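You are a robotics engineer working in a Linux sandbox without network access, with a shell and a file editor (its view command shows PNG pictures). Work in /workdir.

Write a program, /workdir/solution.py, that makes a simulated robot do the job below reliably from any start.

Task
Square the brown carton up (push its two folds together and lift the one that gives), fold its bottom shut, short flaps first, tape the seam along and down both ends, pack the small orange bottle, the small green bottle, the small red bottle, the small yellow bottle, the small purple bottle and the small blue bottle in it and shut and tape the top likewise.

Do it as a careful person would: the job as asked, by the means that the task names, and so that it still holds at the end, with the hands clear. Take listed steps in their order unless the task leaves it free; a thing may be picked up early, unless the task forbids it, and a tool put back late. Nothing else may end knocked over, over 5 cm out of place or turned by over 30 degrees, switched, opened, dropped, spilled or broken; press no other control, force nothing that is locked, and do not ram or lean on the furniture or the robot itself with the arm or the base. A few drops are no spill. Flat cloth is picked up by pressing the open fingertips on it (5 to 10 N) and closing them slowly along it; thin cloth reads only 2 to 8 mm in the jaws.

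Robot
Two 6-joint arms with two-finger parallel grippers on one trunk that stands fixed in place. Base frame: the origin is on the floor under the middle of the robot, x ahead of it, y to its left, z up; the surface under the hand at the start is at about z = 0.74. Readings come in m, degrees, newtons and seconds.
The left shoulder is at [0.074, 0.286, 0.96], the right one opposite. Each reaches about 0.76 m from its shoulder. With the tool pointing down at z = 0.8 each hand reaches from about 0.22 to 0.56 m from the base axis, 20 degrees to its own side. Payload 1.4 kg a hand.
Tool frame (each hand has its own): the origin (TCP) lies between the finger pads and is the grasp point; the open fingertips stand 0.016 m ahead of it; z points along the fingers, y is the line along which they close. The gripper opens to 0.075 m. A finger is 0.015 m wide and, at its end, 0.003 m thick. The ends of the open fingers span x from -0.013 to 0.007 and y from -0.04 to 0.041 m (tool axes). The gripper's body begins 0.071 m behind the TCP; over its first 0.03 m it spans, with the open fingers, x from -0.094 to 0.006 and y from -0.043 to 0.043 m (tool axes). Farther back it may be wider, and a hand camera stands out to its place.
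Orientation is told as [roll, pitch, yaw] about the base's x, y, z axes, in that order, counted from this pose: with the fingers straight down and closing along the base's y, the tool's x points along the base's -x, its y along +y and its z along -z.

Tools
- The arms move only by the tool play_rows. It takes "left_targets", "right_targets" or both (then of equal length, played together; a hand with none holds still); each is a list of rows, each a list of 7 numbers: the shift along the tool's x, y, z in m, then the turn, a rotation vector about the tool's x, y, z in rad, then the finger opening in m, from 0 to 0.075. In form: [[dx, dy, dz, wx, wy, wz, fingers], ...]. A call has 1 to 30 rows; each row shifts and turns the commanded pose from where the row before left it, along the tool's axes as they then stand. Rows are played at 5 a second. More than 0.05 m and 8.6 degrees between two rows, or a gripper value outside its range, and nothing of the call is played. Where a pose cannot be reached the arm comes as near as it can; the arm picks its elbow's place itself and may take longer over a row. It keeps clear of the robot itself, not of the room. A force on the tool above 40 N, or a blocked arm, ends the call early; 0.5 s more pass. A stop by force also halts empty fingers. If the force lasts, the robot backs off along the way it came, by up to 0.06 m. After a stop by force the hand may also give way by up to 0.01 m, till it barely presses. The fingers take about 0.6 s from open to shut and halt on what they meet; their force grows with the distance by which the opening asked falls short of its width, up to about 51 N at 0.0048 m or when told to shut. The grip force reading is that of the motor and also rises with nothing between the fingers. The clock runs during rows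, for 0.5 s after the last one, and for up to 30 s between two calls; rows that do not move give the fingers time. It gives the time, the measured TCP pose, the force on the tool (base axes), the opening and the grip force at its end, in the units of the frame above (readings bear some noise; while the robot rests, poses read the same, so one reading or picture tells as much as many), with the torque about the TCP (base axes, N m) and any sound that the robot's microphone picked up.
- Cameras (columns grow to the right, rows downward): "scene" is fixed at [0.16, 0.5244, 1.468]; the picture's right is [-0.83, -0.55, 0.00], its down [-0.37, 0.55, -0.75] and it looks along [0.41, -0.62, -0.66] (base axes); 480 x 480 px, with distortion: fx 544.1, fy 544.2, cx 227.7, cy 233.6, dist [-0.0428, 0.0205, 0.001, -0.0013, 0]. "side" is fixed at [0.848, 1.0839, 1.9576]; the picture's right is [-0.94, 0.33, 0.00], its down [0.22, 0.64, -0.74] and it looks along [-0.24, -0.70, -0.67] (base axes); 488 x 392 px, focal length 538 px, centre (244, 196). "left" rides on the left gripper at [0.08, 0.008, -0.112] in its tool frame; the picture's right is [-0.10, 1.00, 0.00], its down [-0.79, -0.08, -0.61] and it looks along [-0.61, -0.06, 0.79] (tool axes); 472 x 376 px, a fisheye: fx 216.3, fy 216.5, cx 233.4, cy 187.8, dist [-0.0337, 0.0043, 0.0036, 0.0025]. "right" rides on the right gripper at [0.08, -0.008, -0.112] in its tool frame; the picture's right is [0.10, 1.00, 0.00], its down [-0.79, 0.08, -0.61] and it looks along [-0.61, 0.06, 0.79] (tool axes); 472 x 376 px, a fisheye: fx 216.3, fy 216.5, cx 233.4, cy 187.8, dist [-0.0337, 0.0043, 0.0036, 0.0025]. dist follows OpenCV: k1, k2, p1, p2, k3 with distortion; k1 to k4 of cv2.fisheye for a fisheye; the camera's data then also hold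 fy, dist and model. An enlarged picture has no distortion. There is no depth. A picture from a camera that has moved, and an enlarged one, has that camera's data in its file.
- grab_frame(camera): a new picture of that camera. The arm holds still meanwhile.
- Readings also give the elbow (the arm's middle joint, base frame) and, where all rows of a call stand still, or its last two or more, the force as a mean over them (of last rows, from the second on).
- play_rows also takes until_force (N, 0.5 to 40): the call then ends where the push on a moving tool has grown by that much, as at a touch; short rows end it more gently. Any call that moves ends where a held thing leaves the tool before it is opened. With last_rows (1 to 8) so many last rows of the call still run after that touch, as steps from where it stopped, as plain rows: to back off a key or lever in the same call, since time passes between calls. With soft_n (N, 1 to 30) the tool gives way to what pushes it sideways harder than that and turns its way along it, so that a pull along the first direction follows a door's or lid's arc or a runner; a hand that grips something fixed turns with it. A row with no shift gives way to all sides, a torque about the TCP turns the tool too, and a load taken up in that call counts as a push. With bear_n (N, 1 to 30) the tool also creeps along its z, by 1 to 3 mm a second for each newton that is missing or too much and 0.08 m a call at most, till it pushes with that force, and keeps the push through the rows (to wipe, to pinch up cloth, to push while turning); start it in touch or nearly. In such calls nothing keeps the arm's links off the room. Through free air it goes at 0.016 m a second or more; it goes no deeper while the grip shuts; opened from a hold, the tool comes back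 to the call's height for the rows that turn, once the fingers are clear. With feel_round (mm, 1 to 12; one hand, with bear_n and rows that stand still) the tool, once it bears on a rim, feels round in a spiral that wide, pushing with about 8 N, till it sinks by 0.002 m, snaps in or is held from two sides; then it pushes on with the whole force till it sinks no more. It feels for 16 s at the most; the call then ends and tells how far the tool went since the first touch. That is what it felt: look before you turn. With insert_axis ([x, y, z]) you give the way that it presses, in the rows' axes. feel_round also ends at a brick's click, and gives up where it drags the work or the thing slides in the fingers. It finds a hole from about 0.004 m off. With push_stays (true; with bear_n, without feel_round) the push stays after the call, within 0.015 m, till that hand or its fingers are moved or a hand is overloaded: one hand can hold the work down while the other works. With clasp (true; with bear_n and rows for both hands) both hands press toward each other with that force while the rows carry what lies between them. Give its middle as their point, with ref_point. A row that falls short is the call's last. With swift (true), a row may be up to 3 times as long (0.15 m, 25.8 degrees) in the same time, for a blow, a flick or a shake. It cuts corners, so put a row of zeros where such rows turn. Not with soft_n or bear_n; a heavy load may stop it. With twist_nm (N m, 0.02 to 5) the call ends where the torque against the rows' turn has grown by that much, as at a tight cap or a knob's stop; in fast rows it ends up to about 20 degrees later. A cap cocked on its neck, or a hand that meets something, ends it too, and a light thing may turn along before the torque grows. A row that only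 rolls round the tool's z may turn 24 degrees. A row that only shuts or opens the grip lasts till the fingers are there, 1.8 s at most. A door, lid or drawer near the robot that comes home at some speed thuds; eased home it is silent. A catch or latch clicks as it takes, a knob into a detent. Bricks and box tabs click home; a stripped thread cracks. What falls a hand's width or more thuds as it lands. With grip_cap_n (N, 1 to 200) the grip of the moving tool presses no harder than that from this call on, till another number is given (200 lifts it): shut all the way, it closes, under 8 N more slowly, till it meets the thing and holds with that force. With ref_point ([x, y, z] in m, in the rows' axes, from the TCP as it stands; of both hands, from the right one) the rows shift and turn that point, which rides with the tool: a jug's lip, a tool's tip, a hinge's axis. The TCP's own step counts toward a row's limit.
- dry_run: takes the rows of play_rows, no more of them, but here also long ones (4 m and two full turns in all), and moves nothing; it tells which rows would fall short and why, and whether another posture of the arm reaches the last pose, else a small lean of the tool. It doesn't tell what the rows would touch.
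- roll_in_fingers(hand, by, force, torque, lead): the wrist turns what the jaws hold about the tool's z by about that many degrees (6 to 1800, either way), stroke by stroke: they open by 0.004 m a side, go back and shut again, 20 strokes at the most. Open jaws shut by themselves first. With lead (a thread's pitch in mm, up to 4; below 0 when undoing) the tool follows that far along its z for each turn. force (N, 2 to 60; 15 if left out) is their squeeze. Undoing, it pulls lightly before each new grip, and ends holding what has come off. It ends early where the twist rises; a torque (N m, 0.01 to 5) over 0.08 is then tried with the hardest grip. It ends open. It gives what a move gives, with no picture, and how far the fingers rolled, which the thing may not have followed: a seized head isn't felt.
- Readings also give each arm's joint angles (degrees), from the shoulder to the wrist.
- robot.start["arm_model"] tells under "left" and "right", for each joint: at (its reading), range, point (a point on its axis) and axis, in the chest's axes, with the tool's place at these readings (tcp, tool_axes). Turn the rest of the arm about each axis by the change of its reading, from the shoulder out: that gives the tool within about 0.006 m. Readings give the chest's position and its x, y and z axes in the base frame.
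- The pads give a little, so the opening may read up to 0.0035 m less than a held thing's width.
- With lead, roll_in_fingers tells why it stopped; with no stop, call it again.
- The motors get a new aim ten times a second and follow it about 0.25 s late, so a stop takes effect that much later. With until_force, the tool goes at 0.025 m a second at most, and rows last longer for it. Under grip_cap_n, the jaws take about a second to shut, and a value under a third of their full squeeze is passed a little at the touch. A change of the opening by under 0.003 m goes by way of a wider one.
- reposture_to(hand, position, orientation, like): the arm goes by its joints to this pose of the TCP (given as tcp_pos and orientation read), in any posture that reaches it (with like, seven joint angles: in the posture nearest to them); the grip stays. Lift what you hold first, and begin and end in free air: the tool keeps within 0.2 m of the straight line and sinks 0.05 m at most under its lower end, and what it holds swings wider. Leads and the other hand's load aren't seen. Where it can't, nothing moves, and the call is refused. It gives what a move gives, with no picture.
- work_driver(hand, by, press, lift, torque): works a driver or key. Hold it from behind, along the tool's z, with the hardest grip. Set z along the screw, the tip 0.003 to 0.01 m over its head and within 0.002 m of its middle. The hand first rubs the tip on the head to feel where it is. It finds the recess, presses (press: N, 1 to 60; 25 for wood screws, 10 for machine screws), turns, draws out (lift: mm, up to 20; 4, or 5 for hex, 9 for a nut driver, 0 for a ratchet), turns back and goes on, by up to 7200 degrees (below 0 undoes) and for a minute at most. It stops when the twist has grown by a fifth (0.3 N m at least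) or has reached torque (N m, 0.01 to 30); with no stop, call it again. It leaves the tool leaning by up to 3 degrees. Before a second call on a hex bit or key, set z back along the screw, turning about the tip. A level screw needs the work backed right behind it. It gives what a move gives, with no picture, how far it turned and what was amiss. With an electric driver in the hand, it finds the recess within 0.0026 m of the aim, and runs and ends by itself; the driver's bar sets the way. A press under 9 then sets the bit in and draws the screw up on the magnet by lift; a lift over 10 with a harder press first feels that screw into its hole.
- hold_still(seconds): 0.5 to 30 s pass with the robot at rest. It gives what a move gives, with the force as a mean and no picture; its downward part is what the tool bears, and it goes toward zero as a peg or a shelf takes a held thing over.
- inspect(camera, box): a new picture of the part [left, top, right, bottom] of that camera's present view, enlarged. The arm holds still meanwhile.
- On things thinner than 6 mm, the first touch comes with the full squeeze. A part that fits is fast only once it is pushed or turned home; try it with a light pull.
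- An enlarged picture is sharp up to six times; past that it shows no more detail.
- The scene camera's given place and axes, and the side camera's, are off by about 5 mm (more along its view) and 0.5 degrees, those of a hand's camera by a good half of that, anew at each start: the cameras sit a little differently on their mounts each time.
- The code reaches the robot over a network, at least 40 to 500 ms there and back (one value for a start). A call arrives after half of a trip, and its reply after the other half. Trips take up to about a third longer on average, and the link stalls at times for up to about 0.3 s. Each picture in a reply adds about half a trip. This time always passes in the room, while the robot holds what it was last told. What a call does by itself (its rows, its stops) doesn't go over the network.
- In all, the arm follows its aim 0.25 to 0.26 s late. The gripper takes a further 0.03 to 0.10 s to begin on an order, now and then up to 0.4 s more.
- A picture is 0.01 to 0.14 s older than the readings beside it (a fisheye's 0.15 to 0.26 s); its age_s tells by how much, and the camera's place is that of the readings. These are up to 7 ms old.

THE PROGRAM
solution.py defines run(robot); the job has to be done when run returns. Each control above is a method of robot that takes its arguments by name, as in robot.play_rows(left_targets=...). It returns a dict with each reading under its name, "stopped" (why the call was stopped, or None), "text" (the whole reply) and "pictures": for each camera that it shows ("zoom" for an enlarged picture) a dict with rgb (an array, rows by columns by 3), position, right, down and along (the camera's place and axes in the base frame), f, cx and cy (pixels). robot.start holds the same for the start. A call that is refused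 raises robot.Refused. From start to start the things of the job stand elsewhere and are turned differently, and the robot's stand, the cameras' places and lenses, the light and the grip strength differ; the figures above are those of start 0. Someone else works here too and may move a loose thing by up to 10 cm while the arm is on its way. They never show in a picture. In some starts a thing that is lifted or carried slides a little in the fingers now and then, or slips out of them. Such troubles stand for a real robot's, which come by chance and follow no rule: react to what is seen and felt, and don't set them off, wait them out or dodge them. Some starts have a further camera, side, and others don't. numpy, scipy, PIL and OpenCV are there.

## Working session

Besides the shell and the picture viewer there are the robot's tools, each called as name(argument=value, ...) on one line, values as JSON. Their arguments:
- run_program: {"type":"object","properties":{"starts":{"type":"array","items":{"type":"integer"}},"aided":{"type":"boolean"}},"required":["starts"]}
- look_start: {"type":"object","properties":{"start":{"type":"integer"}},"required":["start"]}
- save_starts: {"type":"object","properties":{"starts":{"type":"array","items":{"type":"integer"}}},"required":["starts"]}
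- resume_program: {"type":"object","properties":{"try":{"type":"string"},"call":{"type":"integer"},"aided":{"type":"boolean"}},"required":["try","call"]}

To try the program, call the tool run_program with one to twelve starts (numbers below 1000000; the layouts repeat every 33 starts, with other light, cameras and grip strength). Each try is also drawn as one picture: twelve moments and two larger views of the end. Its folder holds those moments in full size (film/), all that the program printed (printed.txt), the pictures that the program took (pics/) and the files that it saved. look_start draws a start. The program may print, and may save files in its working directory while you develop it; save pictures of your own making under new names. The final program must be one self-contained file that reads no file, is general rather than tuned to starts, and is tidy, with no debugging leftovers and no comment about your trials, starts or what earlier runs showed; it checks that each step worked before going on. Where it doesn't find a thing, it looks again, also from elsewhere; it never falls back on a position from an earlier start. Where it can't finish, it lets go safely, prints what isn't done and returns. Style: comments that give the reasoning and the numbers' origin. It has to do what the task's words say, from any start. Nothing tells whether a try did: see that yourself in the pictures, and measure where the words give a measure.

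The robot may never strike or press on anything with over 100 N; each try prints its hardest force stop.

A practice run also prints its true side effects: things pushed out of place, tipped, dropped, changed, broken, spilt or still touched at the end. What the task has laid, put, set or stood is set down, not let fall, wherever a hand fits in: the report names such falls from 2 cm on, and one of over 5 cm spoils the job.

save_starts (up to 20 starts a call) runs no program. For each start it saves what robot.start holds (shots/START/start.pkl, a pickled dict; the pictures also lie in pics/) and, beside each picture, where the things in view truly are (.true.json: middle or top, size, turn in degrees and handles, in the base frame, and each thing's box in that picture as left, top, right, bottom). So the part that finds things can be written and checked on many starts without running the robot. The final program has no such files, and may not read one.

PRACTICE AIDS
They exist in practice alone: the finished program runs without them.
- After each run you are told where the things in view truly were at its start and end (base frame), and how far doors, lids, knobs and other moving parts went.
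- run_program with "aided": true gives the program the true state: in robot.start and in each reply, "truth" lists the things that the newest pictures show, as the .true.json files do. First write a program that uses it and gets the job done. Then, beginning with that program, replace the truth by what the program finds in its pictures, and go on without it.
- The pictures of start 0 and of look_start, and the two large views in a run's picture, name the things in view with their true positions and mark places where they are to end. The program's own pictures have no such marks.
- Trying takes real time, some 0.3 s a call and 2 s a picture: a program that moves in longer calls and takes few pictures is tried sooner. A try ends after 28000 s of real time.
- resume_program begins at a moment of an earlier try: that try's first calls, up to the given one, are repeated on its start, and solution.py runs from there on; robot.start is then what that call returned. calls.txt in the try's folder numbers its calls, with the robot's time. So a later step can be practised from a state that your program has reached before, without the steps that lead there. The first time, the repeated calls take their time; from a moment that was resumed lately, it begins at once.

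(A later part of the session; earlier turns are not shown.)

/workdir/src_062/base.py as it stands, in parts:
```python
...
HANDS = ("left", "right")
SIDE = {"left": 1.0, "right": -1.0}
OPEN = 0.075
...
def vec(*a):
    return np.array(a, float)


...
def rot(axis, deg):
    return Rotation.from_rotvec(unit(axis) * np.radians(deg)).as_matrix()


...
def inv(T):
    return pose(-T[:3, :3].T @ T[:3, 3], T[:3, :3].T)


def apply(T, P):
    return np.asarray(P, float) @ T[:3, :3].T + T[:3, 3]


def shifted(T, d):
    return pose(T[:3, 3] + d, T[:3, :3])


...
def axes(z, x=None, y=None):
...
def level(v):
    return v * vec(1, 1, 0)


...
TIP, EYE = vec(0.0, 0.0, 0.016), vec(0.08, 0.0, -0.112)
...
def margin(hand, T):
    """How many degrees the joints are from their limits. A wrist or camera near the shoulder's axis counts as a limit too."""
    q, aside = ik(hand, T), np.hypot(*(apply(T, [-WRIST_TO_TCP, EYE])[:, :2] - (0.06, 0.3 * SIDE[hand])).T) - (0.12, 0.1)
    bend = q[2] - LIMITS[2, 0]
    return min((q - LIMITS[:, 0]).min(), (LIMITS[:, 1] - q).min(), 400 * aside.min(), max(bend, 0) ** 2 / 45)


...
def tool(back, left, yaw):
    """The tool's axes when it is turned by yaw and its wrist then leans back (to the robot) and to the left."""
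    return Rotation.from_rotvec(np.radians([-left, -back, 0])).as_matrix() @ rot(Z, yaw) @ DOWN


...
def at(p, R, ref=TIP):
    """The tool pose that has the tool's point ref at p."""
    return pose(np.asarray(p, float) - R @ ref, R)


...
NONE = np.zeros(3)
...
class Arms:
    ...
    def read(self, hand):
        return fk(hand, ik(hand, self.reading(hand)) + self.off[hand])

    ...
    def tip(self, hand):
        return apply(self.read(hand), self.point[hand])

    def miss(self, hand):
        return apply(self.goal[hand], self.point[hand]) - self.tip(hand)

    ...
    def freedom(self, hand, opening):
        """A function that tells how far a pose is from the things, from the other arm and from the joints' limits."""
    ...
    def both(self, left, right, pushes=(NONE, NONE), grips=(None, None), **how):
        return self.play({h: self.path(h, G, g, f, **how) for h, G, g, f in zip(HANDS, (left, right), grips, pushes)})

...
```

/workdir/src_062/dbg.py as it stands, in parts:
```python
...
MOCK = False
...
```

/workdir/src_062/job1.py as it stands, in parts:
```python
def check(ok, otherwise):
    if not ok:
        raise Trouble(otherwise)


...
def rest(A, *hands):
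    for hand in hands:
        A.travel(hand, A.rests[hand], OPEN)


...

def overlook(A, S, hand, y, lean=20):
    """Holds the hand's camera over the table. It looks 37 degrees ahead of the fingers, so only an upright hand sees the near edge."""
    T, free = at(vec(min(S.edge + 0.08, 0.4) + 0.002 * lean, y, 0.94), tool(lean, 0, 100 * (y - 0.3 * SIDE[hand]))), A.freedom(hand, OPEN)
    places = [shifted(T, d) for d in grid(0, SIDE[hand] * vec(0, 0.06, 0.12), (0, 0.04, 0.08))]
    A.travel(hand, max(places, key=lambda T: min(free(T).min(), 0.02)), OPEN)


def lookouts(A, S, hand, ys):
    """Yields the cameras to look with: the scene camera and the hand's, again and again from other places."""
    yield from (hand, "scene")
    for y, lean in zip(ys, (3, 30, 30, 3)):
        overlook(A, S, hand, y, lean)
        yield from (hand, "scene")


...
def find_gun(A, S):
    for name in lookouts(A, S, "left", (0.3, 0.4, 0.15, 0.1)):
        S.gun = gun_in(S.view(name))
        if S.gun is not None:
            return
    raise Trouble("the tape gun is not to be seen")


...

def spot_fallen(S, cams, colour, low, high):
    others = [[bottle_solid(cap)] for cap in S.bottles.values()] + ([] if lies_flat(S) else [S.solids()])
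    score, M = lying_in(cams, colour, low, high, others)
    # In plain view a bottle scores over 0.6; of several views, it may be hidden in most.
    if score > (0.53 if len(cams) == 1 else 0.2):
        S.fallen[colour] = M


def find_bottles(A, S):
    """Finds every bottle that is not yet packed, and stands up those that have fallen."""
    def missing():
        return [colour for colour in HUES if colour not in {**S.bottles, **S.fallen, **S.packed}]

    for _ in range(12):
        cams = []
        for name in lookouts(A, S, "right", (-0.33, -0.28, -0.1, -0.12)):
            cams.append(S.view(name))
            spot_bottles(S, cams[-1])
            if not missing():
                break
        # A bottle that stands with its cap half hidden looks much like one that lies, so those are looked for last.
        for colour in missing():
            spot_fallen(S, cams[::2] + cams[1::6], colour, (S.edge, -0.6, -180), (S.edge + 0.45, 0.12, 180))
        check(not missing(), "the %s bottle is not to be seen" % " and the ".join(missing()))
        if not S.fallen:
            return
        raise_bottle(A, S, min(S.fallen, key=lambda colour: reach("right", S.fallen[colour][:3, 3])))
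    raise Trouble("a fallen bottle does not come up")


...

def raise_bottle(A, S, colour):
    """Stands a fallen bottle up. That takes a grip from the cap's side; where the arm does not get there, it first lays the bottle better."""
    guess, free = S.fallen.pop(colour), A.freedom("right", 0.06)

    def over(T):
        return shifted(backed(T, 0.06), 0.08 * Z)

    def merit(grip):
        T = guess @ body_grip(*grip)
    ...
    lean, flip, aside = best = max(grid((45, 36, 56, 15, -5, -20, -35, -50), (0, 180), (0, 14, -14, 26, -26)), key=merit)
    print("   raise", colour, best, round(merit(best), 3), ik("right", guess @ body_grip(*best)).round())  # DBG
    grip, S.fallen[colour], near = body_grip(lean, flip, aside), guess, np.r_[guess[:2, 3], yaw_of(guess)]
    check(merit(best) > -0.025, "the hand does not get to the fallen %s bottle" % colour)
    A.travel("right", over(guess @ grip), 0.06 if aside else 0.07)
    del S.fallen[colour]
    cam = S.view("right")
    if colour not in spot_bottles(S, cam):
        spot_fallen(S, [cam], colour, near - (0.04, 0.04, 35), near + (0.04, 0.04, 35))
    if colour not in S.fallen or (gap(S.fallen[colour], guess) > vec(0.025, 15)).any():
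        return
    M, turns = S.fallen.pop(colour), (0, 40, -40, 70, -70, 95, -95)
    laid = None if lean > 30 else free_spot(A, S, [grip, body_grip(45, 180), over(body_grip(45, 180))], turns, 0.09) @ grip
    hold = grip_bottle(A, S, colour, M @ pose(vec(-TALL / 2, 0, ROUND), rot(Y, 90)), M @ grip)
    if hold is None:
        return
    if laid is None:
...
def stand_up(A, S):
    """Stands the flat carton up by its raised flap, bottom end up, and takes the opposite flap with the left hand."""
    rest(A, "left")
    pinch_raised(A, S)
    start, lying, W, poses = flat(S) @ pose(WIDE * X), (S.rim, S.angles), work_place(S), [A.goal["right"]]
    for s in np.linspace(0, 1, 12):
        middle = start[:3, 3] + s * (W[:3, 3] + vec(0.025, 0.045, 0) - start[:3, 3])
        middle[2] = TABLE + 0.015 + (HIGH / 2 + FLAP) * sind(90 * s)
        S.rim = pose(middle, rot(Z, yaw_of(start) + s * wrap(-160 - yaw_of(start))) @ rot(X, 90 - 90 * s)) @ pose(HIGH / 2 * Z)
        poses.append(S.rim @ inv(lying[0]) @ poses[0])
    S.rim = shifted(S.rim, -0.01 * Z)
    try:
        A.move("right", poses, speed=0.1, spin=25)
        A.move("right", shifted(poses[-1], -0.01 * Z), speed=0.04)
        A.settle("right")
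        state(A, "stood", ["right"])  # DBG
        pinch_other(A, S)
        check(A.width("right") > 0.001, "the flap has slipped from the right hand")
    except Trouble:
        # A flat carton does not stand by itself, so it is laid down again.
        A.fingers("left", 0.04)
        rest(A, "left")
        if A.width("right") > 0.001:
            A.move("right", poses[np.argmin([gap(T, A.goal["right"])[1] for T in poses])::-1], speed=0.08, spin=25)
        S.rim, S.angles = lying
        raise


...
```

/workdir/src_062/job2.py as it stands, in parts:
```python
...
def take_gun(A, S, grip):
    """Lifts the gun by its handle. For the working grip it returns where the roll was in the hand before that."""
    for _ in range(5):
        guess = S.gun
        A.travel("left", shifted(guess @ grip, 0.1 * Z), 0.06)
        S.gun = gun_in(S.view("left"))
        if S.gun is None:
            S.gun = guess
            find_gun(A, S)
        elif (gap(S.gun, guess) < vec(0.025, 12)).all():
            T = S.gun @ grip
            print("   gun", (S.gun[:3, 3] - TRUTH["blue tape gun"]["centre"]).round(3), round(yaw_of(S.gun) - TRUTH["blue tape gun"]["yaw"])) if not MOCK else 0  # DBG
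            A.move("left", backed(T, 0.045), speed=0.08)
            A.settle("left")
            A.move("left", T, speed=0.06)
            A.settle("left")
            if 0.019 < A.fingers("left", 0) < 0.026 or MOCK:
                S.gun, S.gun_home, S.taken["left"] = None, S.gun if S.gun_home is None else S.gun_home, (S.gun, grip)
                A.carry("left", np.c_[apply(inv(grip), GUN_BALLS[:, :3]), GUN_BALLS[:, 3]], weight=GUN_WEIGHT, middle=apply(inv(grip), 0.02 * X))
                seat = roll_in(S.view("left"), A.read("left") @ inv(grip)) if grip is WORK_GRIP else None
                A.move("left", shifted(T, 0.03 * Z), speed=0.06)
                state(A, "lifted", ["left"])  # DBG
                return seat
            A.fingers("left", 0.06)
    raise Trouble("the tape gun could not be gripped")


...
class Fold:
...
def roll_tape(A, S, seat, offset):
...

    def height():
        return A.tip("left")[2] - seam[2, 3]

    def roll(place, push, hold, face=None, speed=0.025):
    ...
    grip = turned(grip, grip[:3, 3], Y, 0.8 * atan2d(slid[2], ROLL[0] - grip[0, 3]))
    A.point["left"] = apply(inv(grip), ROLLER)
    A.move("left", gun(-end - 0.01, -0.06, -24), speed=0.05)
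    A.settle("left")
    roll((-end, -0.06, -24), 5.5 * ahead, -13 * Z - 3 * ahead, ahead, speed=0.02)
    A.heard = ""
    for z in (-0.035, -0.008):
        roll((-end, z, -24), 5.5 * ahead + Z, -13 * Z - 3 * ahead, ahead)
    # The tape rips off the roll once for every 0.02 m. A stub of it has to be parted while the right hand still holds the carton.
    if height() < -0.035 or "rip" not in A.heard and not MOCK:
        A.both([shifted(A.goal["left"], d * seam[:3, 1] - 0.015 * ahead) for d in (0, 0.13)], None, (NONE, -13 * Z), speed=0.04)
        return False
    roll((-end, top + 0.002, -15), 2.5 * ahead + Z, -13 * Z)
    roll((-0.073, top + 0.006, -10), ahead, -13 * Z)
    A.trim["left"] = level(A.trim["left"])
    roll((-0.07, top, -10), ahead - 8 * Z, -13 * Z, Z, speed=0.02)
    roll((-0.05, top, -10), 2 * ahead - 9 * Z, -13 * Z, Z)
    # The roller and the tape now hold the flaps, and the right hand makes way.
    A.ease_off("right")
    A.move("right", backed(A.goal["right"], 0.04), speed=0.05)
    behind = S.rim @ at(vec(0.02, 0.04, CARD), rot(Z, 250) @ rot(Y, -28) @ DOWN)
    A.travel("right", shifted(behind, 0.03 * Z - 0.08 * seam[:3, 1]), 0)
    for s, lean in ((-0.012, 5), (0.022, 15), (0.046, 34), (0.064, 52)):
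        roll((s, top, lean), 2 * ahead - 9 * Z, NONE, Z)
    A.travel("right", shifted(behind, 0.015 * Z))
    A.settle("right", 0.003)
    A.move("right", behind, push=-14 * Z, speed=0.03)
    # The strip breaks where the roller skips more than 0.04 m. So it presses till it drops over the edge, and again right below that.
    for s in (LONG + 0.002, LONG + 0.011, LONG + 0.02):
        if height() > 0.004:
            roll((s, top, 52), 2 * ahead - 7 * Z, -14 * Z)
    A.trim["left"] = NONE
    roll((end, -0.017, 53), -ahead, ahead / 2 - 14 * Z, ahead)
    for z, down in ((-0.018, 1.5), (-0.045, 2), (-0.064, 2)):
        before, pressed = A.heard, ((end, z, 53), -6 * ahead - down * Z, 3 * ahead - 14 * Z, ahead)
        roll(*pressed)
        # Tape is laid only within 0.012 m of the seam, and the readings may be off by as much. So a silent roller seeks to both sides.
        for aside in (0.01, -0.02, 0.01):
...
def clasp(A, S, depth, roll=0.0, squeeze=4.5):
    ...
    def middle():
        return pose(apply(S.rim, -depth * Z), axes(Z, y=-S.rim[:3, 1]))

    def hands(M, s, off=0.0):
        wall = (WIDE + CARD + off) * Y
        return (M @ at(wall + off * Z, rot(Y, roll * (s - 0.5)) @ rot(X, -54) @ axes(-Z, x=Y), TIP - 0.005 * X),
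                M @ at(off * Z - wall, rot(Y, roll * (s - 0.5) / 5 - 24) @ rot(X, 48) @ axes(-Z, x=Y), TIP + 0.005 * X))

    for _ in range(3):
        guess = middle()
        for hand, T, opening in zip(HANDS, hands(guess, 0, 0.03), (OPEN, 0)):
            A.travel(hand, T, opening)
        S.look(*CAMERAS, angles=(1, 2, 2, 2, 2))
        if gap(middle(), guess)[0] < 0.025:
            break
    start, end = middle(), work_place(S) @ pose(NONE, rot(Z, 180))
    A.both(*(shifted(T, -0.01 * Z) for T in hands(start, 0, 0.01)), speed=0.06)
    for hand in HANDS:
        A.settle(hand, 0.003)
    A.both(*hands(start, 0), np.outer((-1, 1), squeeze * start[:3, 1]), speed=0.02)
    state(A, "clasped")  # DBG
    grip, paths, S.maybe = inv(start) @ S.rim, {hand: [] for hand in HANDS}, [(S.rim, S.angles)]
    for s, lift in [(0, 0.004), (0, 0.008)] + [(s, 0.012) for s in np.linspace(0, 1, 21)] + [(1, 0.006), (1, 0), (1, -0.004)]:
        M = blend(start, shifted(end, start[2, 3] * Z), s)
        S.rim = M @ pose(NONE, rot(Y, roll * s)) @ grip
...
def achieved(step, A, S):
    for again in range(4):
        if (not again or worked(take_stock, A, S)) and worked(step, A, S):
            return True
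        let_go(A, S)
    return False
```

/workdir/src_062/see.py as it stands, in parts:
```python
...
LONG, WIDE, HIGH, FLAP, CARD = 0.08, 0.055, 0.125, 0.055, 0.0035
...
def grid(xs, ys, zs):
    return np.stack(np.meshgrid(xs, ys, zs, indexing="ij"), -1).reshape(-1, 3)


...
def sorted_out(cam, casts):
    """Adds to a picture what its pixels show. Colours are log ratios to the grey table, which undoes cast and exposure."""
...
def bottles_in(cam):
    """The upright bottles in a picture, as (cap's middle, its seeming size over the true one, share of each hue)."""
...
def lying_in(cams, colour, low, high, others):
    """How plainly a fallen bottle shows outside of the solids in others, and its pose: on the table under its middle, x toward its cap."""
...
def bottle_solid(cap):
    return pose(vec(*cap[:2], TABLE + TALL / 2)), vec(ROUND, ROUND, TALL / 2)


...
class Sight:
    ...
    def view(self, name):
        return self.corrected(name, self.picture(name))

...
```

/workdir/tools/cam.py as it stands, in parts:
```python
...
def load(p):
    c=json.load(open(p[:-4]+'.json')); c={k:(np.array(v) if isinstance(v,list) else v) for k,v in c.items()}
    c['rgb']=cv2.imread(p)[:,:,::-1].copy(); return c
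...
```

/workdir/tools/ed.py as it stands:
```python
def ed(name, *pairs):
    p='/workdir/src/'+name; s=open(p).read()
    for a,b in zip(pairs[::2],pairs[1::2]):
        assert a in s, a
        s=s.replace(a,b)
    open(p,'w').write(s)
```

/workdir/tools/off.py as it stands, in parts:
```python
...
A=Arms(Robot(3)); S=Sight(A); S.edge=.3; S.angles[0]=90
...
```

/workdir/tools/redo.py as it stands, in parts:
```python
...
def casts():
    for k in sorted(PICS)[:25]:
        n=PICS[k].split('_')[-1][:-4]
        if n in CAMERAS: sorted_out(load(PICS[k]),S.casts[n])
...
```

```bash
cd /workdir/tools; grep -n "def __init__" -A12 ../src/see.py | head -30; python3 - <<'E'
from ed import ed
ed('job2.py',
'''    def height():
        return A.tip("left")[2] - seam[2, 3]
''','''    def roller():
        return apply(inv(seam), A.tip("left"))

    def give_up():
        # A stub of tape has to be parted while the right hand still holds the carton.
        A.both([shifted(A.goal["left"], d * seam[:3, 1] - 0.015 * ahead - A.miss("left")) for d in (0, 0.13)], None, (NONE, -13 * Z), speed=0.04)
        return False
''',
'''    # The tape rips off the roll once for every 0.02 m. A stub of it has to be parted while the right hand still holds the carton.
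    if height() < -0.035 or "rip" not in A.heard and not MOCK:
        A.both([shifted(A.goal["left"], d * seam[:3, 1] - 0.015 * ahead) for d in (0, 0.13)], None, (NONE, -13 * Z), speed=0.04)
        return False
    roll((-end, top + 0.002, -15), 2.5 * ahead + Z, -13 * Z)
    roll((-0.073, top + 0.006, -10), ahead, -13 * Z)
    A.trim["left"] = level(A.trim["left"])
    roll((-0.07, top, -10), ahead - 8 * Z, -13 * Z, Z, speed=0.02)
    roll((-0.05, top, -10), 2 * ahead - 9 * Z, -13 * Z, Z)
''','''    # The tape rips off the roll once for every 0.02 m.
    if roller()[2] < -0.035 or "rip" not in A.heard and not MOCK:
        return give_up()
    roll((-end, top + 0.002, -15), 2.5 * ahead + Z, -13 * Z)
    # The tape holds the roller back, and a roller that presses down before it is well over the edge drops back behind it.
    for pull in (1, 2.5, 4, 5.5):
        roll((-0.073, top + 0.006, -10), pull * ahead + (pull - 1) / 2 * Z, -13 * Z)
        if roller()[0] > -0.07:
            break
    A.trim["left"] = level(A.trim["left"])
    roll((-0.07, top, -10), pull * ahead - 8 * Z, -13 * Z, Z, speed=0.02)
    if roller()[2] < 0:
        return give_up()
    roll((-0.05, top, -10), 2 * ahead - 9 * Z, -13 * Z, Z)
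''',
'if height() > 0.004:','if roller()[2] > 0.004:',
'''                M @ at(off * Z - wall, rot(Y, roll * (s - 0.5) / 5 - 24) @ rot(X, 48) @ axes(-Z, x=Y), TIP + 0.005 * X))
''','''                M @ at(off * Z - wall, rot(Z, swing * (1 - s)) @ rot(Y, lean) @ rot(X, 48) @ axes(-Z, x=Y), TIP + 0.005 * X))
''',
'''        wall = (WIDE + CARD + off) * Y
''','''        wall, lean = (WIDE + CARD + off) * Y, roll * (s - 0.5) / 5 - 24 - back * (1 - s)
''',
'''        guess = middle()
''','''        guess = middle()
        # Where the carton stands far off or askew, the right wrist has to lean back and swing round.
        for back, swing, _ in sorted(grid((0, 15, 30), range(-36, 37, 12), 0), key=np.linalg.norm):
            leeway = min(margin(hand, T) for off in (0, 0.03) for hand, T in zip(HANDS, hands(guess, 0, off)))
            if leeway > 8:
                break
        check(leeway > 0, "the carton stands out of reach")
''',
'for again in range(4):\n        if (not again','for again in range(7):\n        if (not again')
ed('job1.py',
'def overlook(A, S, hand, y, lean=20):','def overlook(A, S, hand, y, lean=20, ahead=0.0):',
'''    T, free = at(vec(min(S.edge + 0.08, 0.4) + 0.002 * lean, y, 0.94), tool(lean, 0, 100 * (y - 0.3 * SIDE[hand]))), A.freedom(hand, OPEN)
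''','''    T, free = at(vec(min(S.edge + 0.08, 0.4) + 0.002 * lean + ahead, y, 0.94), tool(lean, 0, 100 * (y - 0.3 * SIDE[hand]))), A.freedom(hand, OPEN)
''',
'''grid(0, SIDE[hand] * vec(0, 0.06, 0.12), (0, 0.04, 0.08))]''','''grid((0, -ahead / 2, -ahead), SIDE[hand] * vec(0, 0.06, 0.12), (0, 0.04, 0.08))]''',
'''    for y, lean in zip(ys, (3, 30, 30, 3)):
        overlook(A, S, hand, y, lean)
''','''    for place in [*zip(ys, (3, 30, 30, 3)), *S.chance.uniform((min(ys), 5, 0.04), (max(ys), 25, 0.16), (4, 3))]:
        overlook(A, S, hand, *place)
''',
'''    find_gun(A, S)
    find_bottles(A, S)
''','''    find_gun(A, S)
    find_bottles(A, S)
''',
'''def spot_fallen(S, cams, colour, low, high):''','''def spot_fallen(S, cams, colour, low, high, least=0.2):
    """In plain view a bottle scores 0.45 with its label up, else over 0.6; of several views, it may be hidden in most."""''',
'''    # In plain view a bottle scores over 0.6; of several views, it may be hidden in most.
    if score > (0.53 if len(cams) == 1 else 0.2):''','''    if score > least:''',
'''    for _ in range(12):
        cams = []
''','''    rest(A, "left")
    for again in range(12):
        cams = []
''',
'''S.fallen[colour][:3, 3])))
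''','''S.fallen[colour][:3, 3])), max(0.45 - 0.07 * again, 0.25))
''',
'def raise_bottle(A, S, colour):','def raise_bottle(A, S, colour, least):',
'''spot_fallen(S, [cam], colour, near - (0.04, 0.04, 35), near + (0.04, 0.04, 35))''','''spot_fallen(S, [cam, cam, S.view("scene")], colour, near - (0.04, 0.04, 35), near + (0.04, 0.04, 35), least)''')
E
grep -n "^def grid" -A4 ../src/base.py
```

```text
265:    def __init__(self, arms):
266-        self.arms, arms.things = arms, self.things
267-        self.edge, self.gun, self.gun_home = None, None, None
268-        self.bottles, self.fallen, self.moved, self.packed, self.taken = {}, {}, [], {}, {}
269-        self.rim, self.angles, self.maybe = None, np.zeros(9), []
270-        self.scene_off, self.mounts, self.casts = np.zeros(6), {hand: {} for hand in HANDS}, {name: [] for name in CAMERAS}
271-        self.doubt = np.diag(np.r_[np.full(6, 0.6), np.full(12, 1.5)] ** 2)
272-
273-    def solids(self, change=np.zeros(15)):
274-        a = self.angles + change[6:]
275-        return placed(nudged(self.rim, change), panels(a[0], a[1:5], a[5:]))
276-
277-    def things(self):Traceback (most recent call last):
  File "<stdin>", line 54, in <module>
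  File "/workdir/tools/ed.py", line 4, in ed
    assert a in s, a
           ^^^^^^
AssertionError:     find_gun(A, S)
    find_bottles(A, S)
```

```bash
cd /workdir/tools; python3 - <<'E'
from ed import ed
ed('job1.py',
'def overlook(A, S, hand, y, lean=20):','def overlook(A, S, hand, y, lean=20, ahead=0.0):',
'''    T, free = at(vec(min(S.edge + 0.08, 0.4) + 0.002 * lean, y, 0.94), tool(lean, 0, 100 * (y - 0.3 * SIDE[hand]))), A.freedom(hand, OPEN)
''','''    T, free = at(vec(min(S.edge + 0.08, 0.4) + 0.002 * lean + ahead, y, 0.94), tool(lean, 0, 100 * (y - 0.3 * SIDE[hand]))), A.freedom(hand, OPEN)
''',
'''grid(0, SIDE[hand] * vec(0, 0.06, 0.12), (0, 0.04, 0.08))]''','''grid((0, -ahead / 2, -ahead), SIDE[hand] * vec(0, 0.06, 0.12), (0, 0.04, 0.08))]''',
'''    for y, lean in zip(ys, (3, 30, 30, 3)):
        overlook(A, S, hand, y, lean)
''','''    for place in [*zip(ys, (3, 30, 30, 3)), *S.chance.uniform((min(ys), 5, 0.04), (max(ys), 25, 0.16), (4, 3))]:
        overlook(A, S, hand, *place)
''',
'''def spot_fallen(S, cams, colour, low, high):''','''def spot_fallen(S, cams, colour, low, high, least=0.22):
    """In plain view a bottle scores 0.45 with its label up, else over 0.6; of several views, it may be hidden in most."""''',
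'''    # In plain view a bottle scores over 0.6; of several views, it may be hidden in most.
    if score > (0.53 if len(cams) == 1 else 0.2):''','''    if score > least:''',
'''    for _ in range(12):
        cams = []
''','''    rest(A, "left")
    for again in range(12):
        cams = []
''',
'''S.fallen[colour][:3, 3])))
''','''S.fallen[colour][:3, 3])), max(0.5 - 0.08 * again, 0.25))
''',
'def raise_bottle(A, S, colour):','def raise_bottle(A, S, colour, least):',
'''spot_fallen(S, [cam], colour, near - (0.04, 0.04, 35), near + (0.04, 0.04, 35))''','''spot_fallen(S, [cam, cam, S.view("scene")], colour, near - (0.04, 0.04, 35), near + (0.04, 0.04, 35), least)''')
ed('see.py','''        self.edge, self.gun, self.gun_home = None, None, None
''','''        self.edge, self.gun, self.gun_home, self.chance = None, None, None, np.random.default_rng(0)
''')
E
grep -n "^def grid" -A4 ../src/*.py; sed -n '/def things/,/def picture/p' ../src/see.py; ./dev; python3 - <<'E'
exec(open('/workdir/tools/redo.py').read())
d='/workdir/runs/062_start2014/pics/'
def cam(f):
    n=f.split('_')[1]; return sorted_out(load(d+f+'.png'),S.casts[n])
C=[cam(f) for f in '945_right 946_scene 948_right 951_right 954_right 955_scene 957_right'.split()]
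others=[[bottle_solid(p)] for p,_,_ in bottles_in(C[1])+bottles_in(C[5])]
for c in ('red','orange','green'): lying_in(C,c,(.27,-.6,-180),(.72,.12,180),others)
E
```

```text
../src/see.py:41:def grid(xs, ys, zs):
../src/see.py-42-    return np.stack(np.meshgrid(xs, ys, zs, indexing="ij"), -1).reshape(-1, 3)
../src/see.py-43-
../src/see.py-44-
../src/see.py-45-def ring(radius, z=0.0, n=12):
    def things(self):
        """All that stands in an arm's way."""
        things = [bottle_solid(p) for p in self.bottles.values()] + [(shifted(M, ROUND * Z), vec(TALL / 2, ROUND, ROUND)) for M in self.fallen.values()]
        home = self.gun if self.gun_home is None else self.gun_home
        if self.edge is not None:
            # The instruction card leans back from 0.4 m behind the table's edge.
            things.append((pose(vec(self.edge + 0.45, 0, TABLE + 0.11), rot(Y, 20)), vec(0.01, 0.22, 0.125)))
        if home is not None:
            # The job's part of the table ends with the tape gun. Further left lie other things, such as folded shirts.
            things.append((pose(vec(self.edge + 0.33, home[1, 3] + 0.425, TABLE)), vec(0.3, 0.3, 0.05)))
        return things + ([] if self.gun is None else gun_solids(self.gun)) + ([] if self.rim is None else self.solids())

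    def corrected(self, name, cam, change=np.zeros(6)):
        if name in HANDS:
            q = ik(name, self.arms.read(name))
            M = fk(name, q + change) @ inv(fk(name, q - self.arms.off[name]))
        else:
            M = nudged(pose(cam["position"]), self.scene_off + change) @ pose(-np.asarray(cam["position"]))
        return dict(cam, position=apply(M, cam["position"]), **{k: M[:3, :3] @ cam[k] for k in ("right", "down", "along")})

    def picture(self, name):
   lying red [ 0.555 -0.026] 66 0.32 None
   lying orange [0.392 0.03 ] 34 0.22 None
   lying green [ 0.705 -0.16 ] -86 0.21 None
```

```bash
cd /workdir/tools; sed -i 's/low, high, least=0.22):/low, high, least=0.17):/' ../src/job1.py; ./dev; cat mm; (time ./mm 0 4) 2>&1 | tail -15; ./dev; nproc
```

```text
#!/bin/bash
# mm a b : two mocks side by side (SKIP=1 jumps over the squaring)
cd /workdir/tools; for n in "$@"; do python3 mock.py $n > /tmp/m$n 2>&1 & done; wait; for n in "$@"; do cat /tmp/m$n; done
   twist 684 19 5shut roll [-95.  -0. -60.]
   twist 686 19 5shut roll [-95.  -0. -35.]
   call 689 after roll [-95.   0.  -8.]: arms, plate, things [  7.  60. 247.]
   call 691 after roll [-95.   0.  17.]: arms, plate, things [  2.  85. 247.]
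   call 693 after roll [-73.   0.  22.]: arms, plate, things [   2.   85. 1000.]
   call 695 after roll [-73.  -0.  22.]: arms, plate, things [   6.   85. 1000.]
   twist 696 19 5shut roll [-73.  -0.  22.]
   call 699 after roll [-73.  -0.  22.]: arms, plate, things [  4.  85. 247.]
   heard 
0surv(20 9) 1squa(21 23) 1rais(8 26) 2shut(18 13) 3turn(9 18) 4pack(21 7) 5shut(8 9) 6retu(21 17)
mock 4 ok 1086 s 608 calls, cpu 113

real	1m53.683s
user	3m43.207s
sys	0m0.498s
2
```

```bash
cd /workdir/tools; python3 - <<'E'
from ed import ed
ed('job2.py','roll((-0.073, top + 0.006, -10), pull','roll((pull / 500 - 0.075, top + 0.006, -10), pull')
E
./dev
```

```text
(no output)
```

run_program(starts=[2020,2022,2023,2024,2025,2026,2030,2035,2039,2038,2046,2047], aided=true)

```text
start 2020: the program ran to its end; ended at 1936 s after 1056 calls; force stops 0; side effects: none; picture: runs/064_start2020/film.png
truly, at the start (base frame, m): brown carton middle [0.516, 0.222, 0.742], turned -89.0 degrees; small orange bottle middle [0.537, -0.028, 0.793], turned -47.0 degrees; brown carton inside top [0.46, 0.221, 0.798], turned -89.0 degrees; small green bottle middle [0.524, -0.229, 0.793], turned -102.0 degrees; small red bottle middle [0.485, -0.144, 0.793], turned -139.0 degrees; small yellow bottle middle [0.625, -0.043, 0.793], turned 105.0 degrees; small purple bottle middle [0.587, -0.113, 0.793], turned 99.0 degrees; small blue bottle middle [0.728, -0.116, 0.793], turned 96.0 degrees; brown carton back bottom flap middle [0.428, 0.11, 0.749], turned to 0.0 degrees (shut 90.0, open 0.0); brown carton front bottom flap middle [0.425, 0.22, 0.742], turned to 0.0 degrees (shut 90.0, open 0.0); brown carton left bottom flap middle [0.429, 0.245, 0.748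], turned to 0.0 degrees (shut 90.0, open 0.0); brown carton back wall middle [0.519, 0.112, 0.749], turned to 178.0 degrees (shut 90.0, open 0.0); brown carton left wall middle [0.516, 0.247, 0.748], turned to 2.0 degrees (shut 90.0, open 0.0)
truly, at the end (base frame, m): brown carton middle [0.447, 0.051, 0.804], turned 22.0 degrees; small orange bottle middle [0.506, 0.048, 0.801], turned 41.0 degrees; brown carton inside top [0.469, -0.001, 0.748], turned 22.0 degrees; small green bottle middle [0.525, 0.003, 0.801], turned 35.0 degrees; small red bottle middle [0.407, 0.006, 0.801], turned -145.0 degrees; small yellow bottle middle [0.431, -0.051, 0.801], turned 102.0 degrees; small purple bottle middle [0.452, 0.028, 0.798], turned 169.0 degrees; small blue bottle middle [0.477, -0.03, 0.797], turned 159.0 degrees; brown carton left top flap middle [0.419, -0.022, 0.863], turned to 89.8 degrees (shut 90.0, open 0.0); brown carton left wall middle [0.393, -0.033, 0.804], turned to 89.8 degrees (shut 90.0, open 0.0); brown carton back top flap middle [0.48, -0.028, 0.867], turned to 90.3 degrees (shut 90.0, open 0.0); brown carton back wall middle [0.491, -0.054, 0.804], turned to 90.2 degrees (shut 90.0, open 0.0); brown carton left bottom flap middle [0.419, -0.022, 0.745], turned to 89.6 degrees (shut 90.0, open 0.0)
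truly, parts that move: brown carton back bottom flap turns from 90 (shut) to 0 (open) degrees: 0 at the start, -102.6 to 90.4 on the way, 90 at the end; brown carton front bottom flap turns from 90 (shut) to 0 (open) degrees: 0 at the start, -1.4 to 90.4 on the way, 90 at the end; brown carton left bottom flap turns from 90 (shut) to 0 (open) degrees: 0 at the start, 0 to 104.9 on the way, 89.6 at the end; brown carton back wall turns from 90 (shut) to 0 (open) degrees: 178 at the start, 45 to 178 on the way, 90.2 at the end; brown carton left wall turns from 90 (shut) to 0 (open) degrees: 2 at the start, 2 to 135 on the way, 89.8 at the end; brown carton right wall turns from 90 (shut) to 0 (open) degrees: 2 at the start, 2 to 135 on the way, 89.8 at the end; brown carton back top flap turns from 90 (shut) to 0 (open) degrees: 0 at the start, -1 to 90.4 on the way, 90.3 at the end; brown carton right bottom flap turns from 90 (shut) to 0 (open) degrees: -0 at the start, -0 to 100 on the way, 89.8 at the end

start 2022: the program ran to its end; ended at 1378 s after 867 calls; force stops 0; side effects: none; picture: runs/064_start2022/film.png
truly, at the start (base frame, m): brown carton middle [0.476, 0.033, 0.742], turned -53.0 degrees; small orange bottle middle [0.356, -0.273, 0.793], turned -139.0 degrees; brown carton inside top [0.431, -0.001, 0.798], turned -53.0 degrees; small green bottle middle [0.598, -0.404, 0.793], turned -34.0 degrees; small red bottle middle [0.486, -0.217, 0.793], turned -124.0 degrees; small yellow bottle middle [0.502, -0.371, 0.793], turned 31.0 degrees; small purple bottle middle [0.632, -0.187, 0.793], turned -146.0 degrees; small blue bottle middle [0.574, -0.261, 0.793], turned 24.0 degrees; brown carton left bottom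 flap middle [0.392, 0.0, 0.748], turned to 0.0 degrees (shut 90.0, open 0.0); brown carton front bottom flap middle [0.404, -0.022, 0.742], turned to 0.0 degrees (shut 90.0, open 0.0); brown carton left wall middle [0.461, 0.053, 0.748], turned to 2.0 degrees (shut 90.0, open 0.0); brown carton back bottom flap middle [0.471, -0.109, 0.749], turned to 0.0 degrees (shut 90.0, open 0.0); brown carton back wall middle [0.543, -0.054, 0.749], turned to 178.0 degrees (shut 90.0, open 0.0); brown carton left top flap middle [0.53, 0.106, 0.748], turned to 0.0 degrees (shut 90.0, open 0.0); brown carton front top flap middle [0.548, 0.088, 0.742], turned to 0.0 degrees (shut 90.0, open 0.0); blue tape gun middle [0.509, 0.222, 0.769], turned 4.0 degrees
truly, at the end (base frame, m): brown carton middle [0.39, 0.082, 0.804], turned 28.0 degrees; small orange bottle middle [0.445, 0.08, 0.801], turned -44.0 degrees; brown carton inside top [0.417, 0.031, 0.748], turned 28.0 degrees; small green bottle middle [0.473, 0.038, 0.801], turned 106.0 degrees; small red bottle middle [0.358, 0.031, 0.801], turned -110.0 degrees; small yellow bottle middle [0.384, -0.023, 0.801], turned 68.0 degrees; small purple bottle middle [0.398, 0.058, 0.797], turned -40.0 degrees; small blue bottle middle [0.421, 0.01, 0.797], turned 134.0 degrees; folded blue t-shirt middle [0.445, 0.515, 0.771], turned -179.0 degrees; folded white t-shirt middle [0.451, 0.51, 0.75], turned 179.0 degrees; brown carton left top flap middle [0.369, 0.006, 0.863], turned to 89.9 degrees (shut 90.0, open 0.0); brown carton left wall middle [0.344, -0.007, 0.804], turned to 90.6 degrees (shut 90.0, open 0.0); brown carton back top flap middle [0.429, 0.005, 0.867], turned to 90.3 degrees (shut 90.0, open 0.0); brown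 carton back wall middle [0.442, -0.02, 0.804], turned to 89.4 degrees (shut 90.0, open 0.0)
truly, parts that move: brown carton left bottom flap turns from 90 (shut) to 0 (open) degrees: 0 at the start, -0.6 to 102.2 on the way, 89.6 at the end; brown carton front bottom flap turns from 90 (shut) to 0 (open) degrees: 0 at the start, -4.4 to 90.4 on the way, 90 at the end; brown carton left wall turns from 90 (shut) to 0 (open) degrees: 2 at the start, 2 to 135 on the way, 90.6 at the end; brown carton back bottom flap turns from 90 (shut) to 0 (open) degrees: 0 at the start, -118.7 to 90.4 on the way, 90 at the end; brown carton back wall turns from 90 (shut) to 0 (open) degrees: 178 at the start, 45 to 178 on the way, 89.4 at the end; brown carton left top flap turns from 90 (shut) to 0 (open) degrees: 0 at the start, 0 to 98.1 on the way, 89.9 at the end; brown carton front top flap turns from 90 (shut) to 0 (open) degrees: 0 at the start, -1.4 to 90.4 on the way, 90.3 at the end; brown carton back top flap turns from 90 (shut) to 0 (open) degrees: 0 at the start, -2.1 to 90.4 on the way, 90.3 at the end

start 2023: the program ran to its end; ended at 2132 s after 1169 calls; force stops 0; side effects: none; picture: runs/064_start2023/film.png
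truly, at the start (base frame, m): small orange bottle middle [0.378, -0.214, 0.793], turned 158.0 degrees; brown carton inside top [0.492, 0.063, 0.798], turned -130.0 degrees; small green bottle middle [0.381, -0.367, 0.793], turned 158.0 degrees; small red bottle middle [0.292, -0.386, 0.793], turned 53.0 degrees; small yellow bottle middle [0.564, -0.264, 0.793], turned 179.0 degrees; small purple bottle middle [0.453, -0.334, 0.793], turned -114.0 degrees; small blue bottle middle [0.578, -0.334, 0.793], turned -149.0 degrees; brown carton back bottom flap middle [0.396, 0.0, 0.749], turned to 0.0 degrees (shut 90.0, open 0.0); brown carton back wall middle [0.466, -0.058, 0.749], turned to 178.0 degrees (shut 90.0, open 0.0); brown carton front bottom flap middle [0.466, 0.084, 0.742], turned to 0.0 degrees (shut 90.0, open 0.0); brown carton left bottom flap middle [0.485, 0.101, 0.748], turned to 0.0 degrees (shut 90.0, open 0.0); brown carton back top flap middle [0.536, -0.116, 0.749], turned to 0.0 degrees (shut 90.0, open 0.0); brown carton left wall middle [0.552, 0.046, 0.748], turned to 2.0 degrees (shut 90.0, open 0.0); brown carton front top flap middle [0.606, -0.031, 0.742], turned to 0.0 degrees (shut 90.0, open 0.0); blue tape gun middle [0.479, 0.251, 0.769], turned 4.0 degrees; brown carton left top flap middle [0.619, -0.01, 0.748], turned to 0.0 degrees (shut 90.0, open 0.0)
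truly, at the end (base frame, m): brown carton middle [0.398, 0.083, 0.804], turned 31.0 degrees; small orange bottle middle [0.456, 0.082, 0.801], turned -98.0 degrees; brown carton inside top [0.428, 0.034, 0.748], turned 31.0 degrees; small green bottle middle [0.487, 0.044, 0.801], turned -64.0 degrees; small red bottle middle [0.376, 0.026, 0.801], turned -125.0 degrees; small yellow bottle middle [0.402, -0.012, 0.801], turned -59.0 degrees; small purple bottle middle [0.41, 0.06, 0.797], turned 15.0 degrees; small blue bottle middle [0.444, 0.011, 0.797], turned 21.0 degrees; folded blue t-shirt middle [0.395, 0.515, 0.771], turned -179.0 degrees; folded white t-shirt middle [0.401, 0.51, 0.75], turned 179.0 degrees; blue tape gun middle [0.309, 0.275, 0.769], turned 56.0 degrees; brown carton left top flap middle [0.359, -0.008, 0.891], turned to 1.4 degrees (shut 90.0, open 0.0); brown carton back top flap middle [0.458, -0.014, 0.895], turned to -0.7 degrees (shut 90.0, open 0.0); brown carton left wall middle [0.358, -0.008, 0.804], turned to 89.2 degrees (shut 90.0, open 0.0); brown carton back wall middle [0.458, -0.014, 0.804], turned to 90.8 degrees (shut 90.0, open 0.0)
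truly, parts that move: brown carton back bottom flap turns from 90 (shut) to 0 (open) degrees: 0 at the start, -117.3 to 90.4 on the way, 90 at the end; brown carton back wall turns from 90 (shut) to 0 (open) degrees: 178 at the start, 45 to 178 on the way, 90.8 at the end; brown carton front bottom flap turns from 90 (shut) to 0 (open) degrees: 0 at the start, -3.3 to 90.4 on the way, 90 at the end; brown carton left bottom flap turns from 90 (shut) to 0 (open) degrees: 0 at the start, 0 to 99.7 on the way, 89.6 at the end; brown carton back top flap turns from 90 (shut) to 0 (open) degrees: 0 at the start, -2.2 to 0.8 on the way, -0.7 at the end; brown carton left wall turns from 90 (shut) to 0 (open) degrees: 2 at the start, 2 to 135 on the way, 89.2 at the end; brown carton front top flap turns from 90 (shut) to 0 (open) degrees: 0 at the start, 0 to 12.4 on the way, 8.3 at the end; brown carton left top flap turns from 90 (shut) to 0 (open) degrees: 0 at the start, -2.8 to 3.4 on the way, 1.4 at the end

start 2024: the program ran to its end; ended at 1401 s after 890 calls; force stops 0; side effects: none; picture: runs/064_start2024/film.png
truly, at the start (base frame, m): brown carton middle [0.43, 0.057, 0.742], turned -48.0 degrees; small orange bottle middle [0.409, -0.177, 0.793], turned -55.0 degrees; brown carton inside top [0.388, 0.019, 0.798], turned -48.0 degrees; small green bottle middle [0.284, -0.131, 0.793], turned -144.0 degrees; small red bottle middle [0.306, -0.325, 0.793], turned 132.0 degrees; small yellow bottle middle [0.433, -0.266, 0.793], turned 119.0 degrees; small purple bottle middle [0.615, -0.151, 0.793], turned -45.0 degrees; small blue bottle middle [0.545, -0.23, 0.793], turned -18.0 degrees; brown carton left bottom flap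 middle [0.349, 0.017, 0.748], turned to 0.0 degrees (shut 90.0, open 0.0); brown carton front bottom flap middle [0.363, -0.004, 0.742], turned to 0.0 degrees (shut 90.0, open 0.0); brown carton left wall middle [0.413, 0.075, 0.748], turned to 2.0 degrees (shut 90.0, open 0.0); brown carton back bottom flap middle [0.436, -0.086, 0.749], turned to 0.0 degrees (shut 90.0, open 0.0); brown carton back wall middle [0.504, -0.025, 0.749], turned to 178.0 degrees (shut 90.0, open 0.0); brown carton left top flap middle [0.478, 0.134, 0.748], turned to 0.0 degrees (shut 90.0, open 0.0); brown carton front top flap middle [0.498, 0.118, 0.742], turned to 0.0 degrees (shut 90.0, open 0.0); brown carton back top flap middle [0.571, 0.036, 0.749], turned to 0.0 degrees (shut 90.0, open 0.0)
truly, at the end (base frame, m): brown carton middle [0.395, 0.07, 0.804], turned 25.0 degrees; small orange bottle middle [0.454, 0.071, 0.801], turned 37.0 degrees; brown carton inside top [0.419, 0.018, 0.748], turned 25.0 degrees; small green bottle middle [0.473, 0.03, 0.801], turned -67.0 degrees; small red bottle middle [0.357, 0.021, 0.801], turned -146.0 degrees; small yellow bottle middle [0.38, -0.029, 0.801], turned 129.0 degrees; small purple bottle middle [0.402, 0.042, 0.797], turned 34.0 degrees; small blue bottle middle [0.435, -0.003, 0.797], turned 90.0 degrees; folded blue t-shirt middle [0.395, 0.615, 0.771], turned -179.0 degrees; folded white t-shirt middle [0.401, 0.61, 0.75], turned 179.0 degrees; brown carton left top flap middle [0.37, -0.005, 0.863], turned to 90.0 degrees (shut 90.0, open 0.0); brown carton left wall middle [0.344, -0.016, 0.804], turned to 90.2 degrees (shut 90.0, open 0.0); brown carton back top flap middle [0.43, -0.008, 0.867], turned to 90.4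 degrees (shut 90.0, open 0.0); brown carton back wall middle [0.442, -0.034, 0.804], turned to 89.8 degrees (shut 90.0, open 0.0)
truly, parts that move: brown carton left bottom flap turns from 90 (shut) to 0 (open) degrees: 0 at the start, -1 to 100.8 on the way, 89.6 at the end; brown carton front bottom flap turns from 90 (shut) to 0 (open) degrees: 0 at the start, -2.7 to 90.4 on the way, 90 at the end; brown carton left wall turns from 90 (shut) to 0 (open) degrees: 2 at the start, 2 to 135 on the way, 90.2 at the end; brown carton back bottom flap turns from 90 (shut) to 0 (open) degrees: 0 at the start, -113.2 to 90.4 on the way, 90 at the end; brown carton back wall turns from 90 (shut) to 0 (open) degrees: 178 at the start, 45 to 178 on the way, 89.8 at the end; brown carton left top flap turns from 90 (shut) to 0 (open) degrees: 0 at the start, -0.1 to 99.5 on the way, 90 at the end; brown carton front top flap turns from 90 (shut) to 0 (open) degrees: 0 at the start, -6.7 to 90.4 on the way, 90.3 at the end; brown carton back top flap turns from 90 (shut) to 0 (open) degrees: 0 at the start, -1.4 to 90.4 on the way, 90.4 at the end

start 2025: the program ran to its end; ended at 2048 s after 1242 calls; force stops 0; side effects: none; picture: runs/064_start2025/film.png
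truly, at the start (base frame, m): brown carton middle [0.403, 0.099, 0.742], turned -119.0 degrees; small orange bottle middle [0.445, -0.36, 0.793], turned -21.0 degrees; brown carton inside top [0.354, 0.126, 0.798], turned -119.0 degrees; small green bottle middle [0.513, -0.149, 0.793], turned 44.0 degrees; small red bottle middle [0.261, -0.19, 0.793], turned -33.0 degrees; small yellow bottle middle [0.376, -0.194, 0.793], turned -130.0 degrees; small purple bottle middle [0.25, -0.272, 0.793], turned 164.0 degrees; small blue bottle middle [0.486, -0.245, 0.793], turned -25.0 degrees; brown carton back bottom flap middle [0.271, 0.046, 0.749], turned to 0.0 degrees (shut 90.0, open 0.0); brown carton right bottom flap middle [0.262, 0.023, 0.744], turned to -0.0 degrees (shut 90.0, open 0.0); brown carton back wall middle [0.351, 0.003, 0.749], turned to 178.0 degrees (shut 90.0, open 0.0); brown carton right wall middle [0.338, -0.019, 0.744], turned to 2.0 degrees (shut 90.0, open 0.0); brown carton front bottom flap middle [0.324, 0.143, 0.742], turned to 0.0 degrees (shut 90.0, open 0.0); brown carton left bottom flap middle [0.339, 0.163, 0.748], turned to 0.0 degrees (shut 90.0, open 0.0); brown carton back top flap middle [0.43, -0.041, 0.749], turned to 0.0 degrees (shut 90.0, open 0.0); brown carton left wall middle [0.416, 0.121, 0.748], turned to 2.0 degrees (shut 90.0, open 0.0)
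truly, at the end (base frame, m): brown carton middle [0.403, 0.08, 0.858], turned -158.0 degrees; small orange bottle middle [0.445, -0.36, 0.793], turned -21.0 degrees; brown carton inside top [0.424, 0.028, 0.915], turned -158.0 degrees; small green bottle middle [0.542, -0.28, 0.793], turned 29.0 degrees; small red bottle middle [0.33, -0.268, 0.793], turned -99.0 degrees; small yellow bottle middle [0.343, -0.34, 0.793], turned 174.0 degrees; small purple bottle middle [0.25, -0.272, 0.793], turned 164.0 degrees; small blue bottle middle [0.486, -0.245, 0.793], turned -25.0 degrees; folded blue t-shirt middle [0.345, 0.615, 0.771], turned -179.0 degrees; folded white t-shirt middle [0.351, 0.61, 0.75], turned 179.0 degrees; blue tape gun middle [0.315, 0.326, 0.769], turned 65.0 degrees; brown carton right wall middle [0.349, -0.003, 0.858], turned to 90.4 degrees (shut 90.0, open 0.0); brown carton right bottom flap middle [0.375, 0.008, 0.917], turned to 89.6 degrees (shut 90.0, open 0.0); brown carton back wall middle [0.447, -0.025, 0.858], turned to 89.6 degrees (shut 90.0, open 0.0); brown carton back bottom flap middle [0.436, 0.001, 0.921], turned to 90.0 degrees (shut 90.0, open 0.0); brown carton right top flap middle [0.349, -0.003, 0.772], turned to 0.2 degrees (shut 90.0, open 0.0)
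truly, parts that move: brown carton back bottom flap turns from 90 (shut) to 0 (open) degrees: 0 at the start, -117.5 to 90.4 on the way, 90 at the end; brown carton right bottom flap turns from 90 (shut) to 0 (open) degrees: -0 at the start, -0 to 96 on the way, 89.6 at the end; brown carton back wall turns from 90 (shut) to 0 (open) degrees: 178 at the start, 45 to 178 on the way, 89.6 at the end; brown carton right wall turns from 90 (shut) to 0 (open) degrees: 2 at the start, 2 to 135 on the way, 90.4 at the end; brown carton front bottom flap turns from 90 (shut) to 0 (open) degrees: 0 at the start, -3.9 to 90.4 on the way, 90 at the end; brown carton left bottom flap turns from 90 (shut) to 0 (open) degrees: 0 at the start, 0 to 98.6 on the way, 89.6 at the end; brown carton back top flap turns from 90 (shut) to 0 (open) degrees: 0 at the start, -1.2 to 2.2 on the way, 1 at the end; brown carton left wall turns from 90 (shut) to 0 (open) degrees: 2 at the start, 2 to 135 on the way, 90.4 at the end

start 2026: the program ran to its end; ended at 1650 s after 933 calls; force stops 0; side effects: none; picture: runs/064_start2026/film.png
truly, at the start (base frame, m): brown carton middle [0.433, 0.014, 0.742], turned -113.0 degrees; small orange bottle middle [0.377, -0.202, 0.793], turned -178.0 degrees; brown carton inside top [0.381, 0.036, 0.798], turned -113.0 degrees; small green bottle middle [0.453, -0.345, 0.793], turned -99.0 degrees; small red bottle middle [0.567, -0.35, 0.793], turned -61.0 degrees; small yellow bottle middle [0.5, -0.189, 0.793], turned 2.0 degrees; small purple bottle middle [0.439, -0.269, 0.793], turned 168.0 degrees; small blue bottle middle [0.635, -0.196, 0.793], turned -81.0 degrees; brown carton back bottom flap middle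 [0.307, -0.052, 0.749], turned to 0.0 degrees (shut 90.0, open 0.0); brown carton front bottom flap middle [0.35, 0.049, 0.742], turned to 0.0 degrees (shut 90.0, open 0.0); brown carton right bottom flap middle [0.301, -0.077, 0.744], turned to -0.0 degrees (shut 90.0, open 0.0); brown carton left bottom flap middle [0.363, 0.071, 0.748], turned to 0.0 degrees (shut 90.0, open 0.0); brown carton back wall middle [0.391, -0.087, 0.749], turned to 178.0 degrees (shut 90.0, open 0.0); brown carton right wall middle [0.381, -0.111, 0.744], turned to 2.0 degrees (shut 90.0, open 0.0); brown carton left wall middle [0.443, 0.037, 0.748], turned to 2.0 degrees (shut 90.0, open 0.0); brown carton back top flap middle [0.474, -0.123, 0.749], turned to 0.0 degrees (shut 90.0, open 0.0)
truly, at the end (base frame, m): brown carton middle [0.397, 0.072, 0.804], turned 23.0 degrees; small orange bottle middle [0.454, 0.071, 0.801], turned -121.0 degrees; brown carton inside top [0.419, 0.02, 0.748], turned 23.0 degrees; small green bottle middle [0.472, 0.033, 0.801], turned 21.0 degrees; small red bottle middle [0.356, 0.026, 0.801], turned 64.0 degrees; small yellow bottle middle [0.383, -0.027, 0.801], turned 13.0 degrees; small purple bottle middle [0.402, 0.043, 0.797], turned -92.0 degrees; small blue bottle middle [0.429, 0.001, 0.797], turned 20.0 degrees; folded blue t-shirt middle [0.445, 0.565, 0.771], turned -179.0 degrees; folded white t-shirt middle [0.451, 0.56, 0.75], turned 179.0 degrees; brown carton left top flap middle [0.37, -0.002, 0.863], turned to 89.9 degrees (shut 90.0, open 0.0); brown carton left wall middle [0.344, -0.013, 0.804], turned to 90.1 degrees (shut 90.0, open 0.0); brown carton back top flap middle [0.43, -0.007, 0.867], turned to 90.3 degrees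 (shut 90.0, open 0.0); brown carton back wall middle [0.442, -0.033, 0.804], turned to 89.9 degrees (shut 90.0, open 0.0)
truly, parts that move: brown carton back bottom flap turns from 90 (shut) to 0 (open) degrees: 0 at the start, -92.7 to 90.4 on the way, 90 at the end; brown carton front bottom flap turns from 90 (shut) to 0 (open) degrees: 0 at the start, -2.2 to 90.4 on the way, 90 at the end; brown carton right bottom flap turns from 90 (shut) to 0 (open) degrees: -0 at the start, -2.1 to 96.8 on the way, 89.8 at the end; brown carton left bottom flap turns from 90 (shut) to 0 (open) degrees: 0 at the start, -0.2 to 98.7 on the way, 89.6 at the end; brown carton back wall turns from 90 (shut) to 0 (open) degrees: 178 at the start, 45 to 178 on the way, 89.9 at the end; brown carton right wall turns from 90 (shut) to 0 (open) degrees: 2 at the start, 2 to 135 on the way, 90.1 at the end; brown carton left wall turns from 90 (shut) to 0 (open) degrees: 2 at the start, 2 to 135 on the way, 90.1 at the end; brown carton back top flap turns from 90 (shut) to 0 (open) degrees: 0 at the start, -1.5 to 90.4 on the way, 90.3 at the end

start 2030: the program ran to its end; ended at 1520 s after 910 calls; force stops 0; side effects: none; picture: runs/064_start2030/film.png
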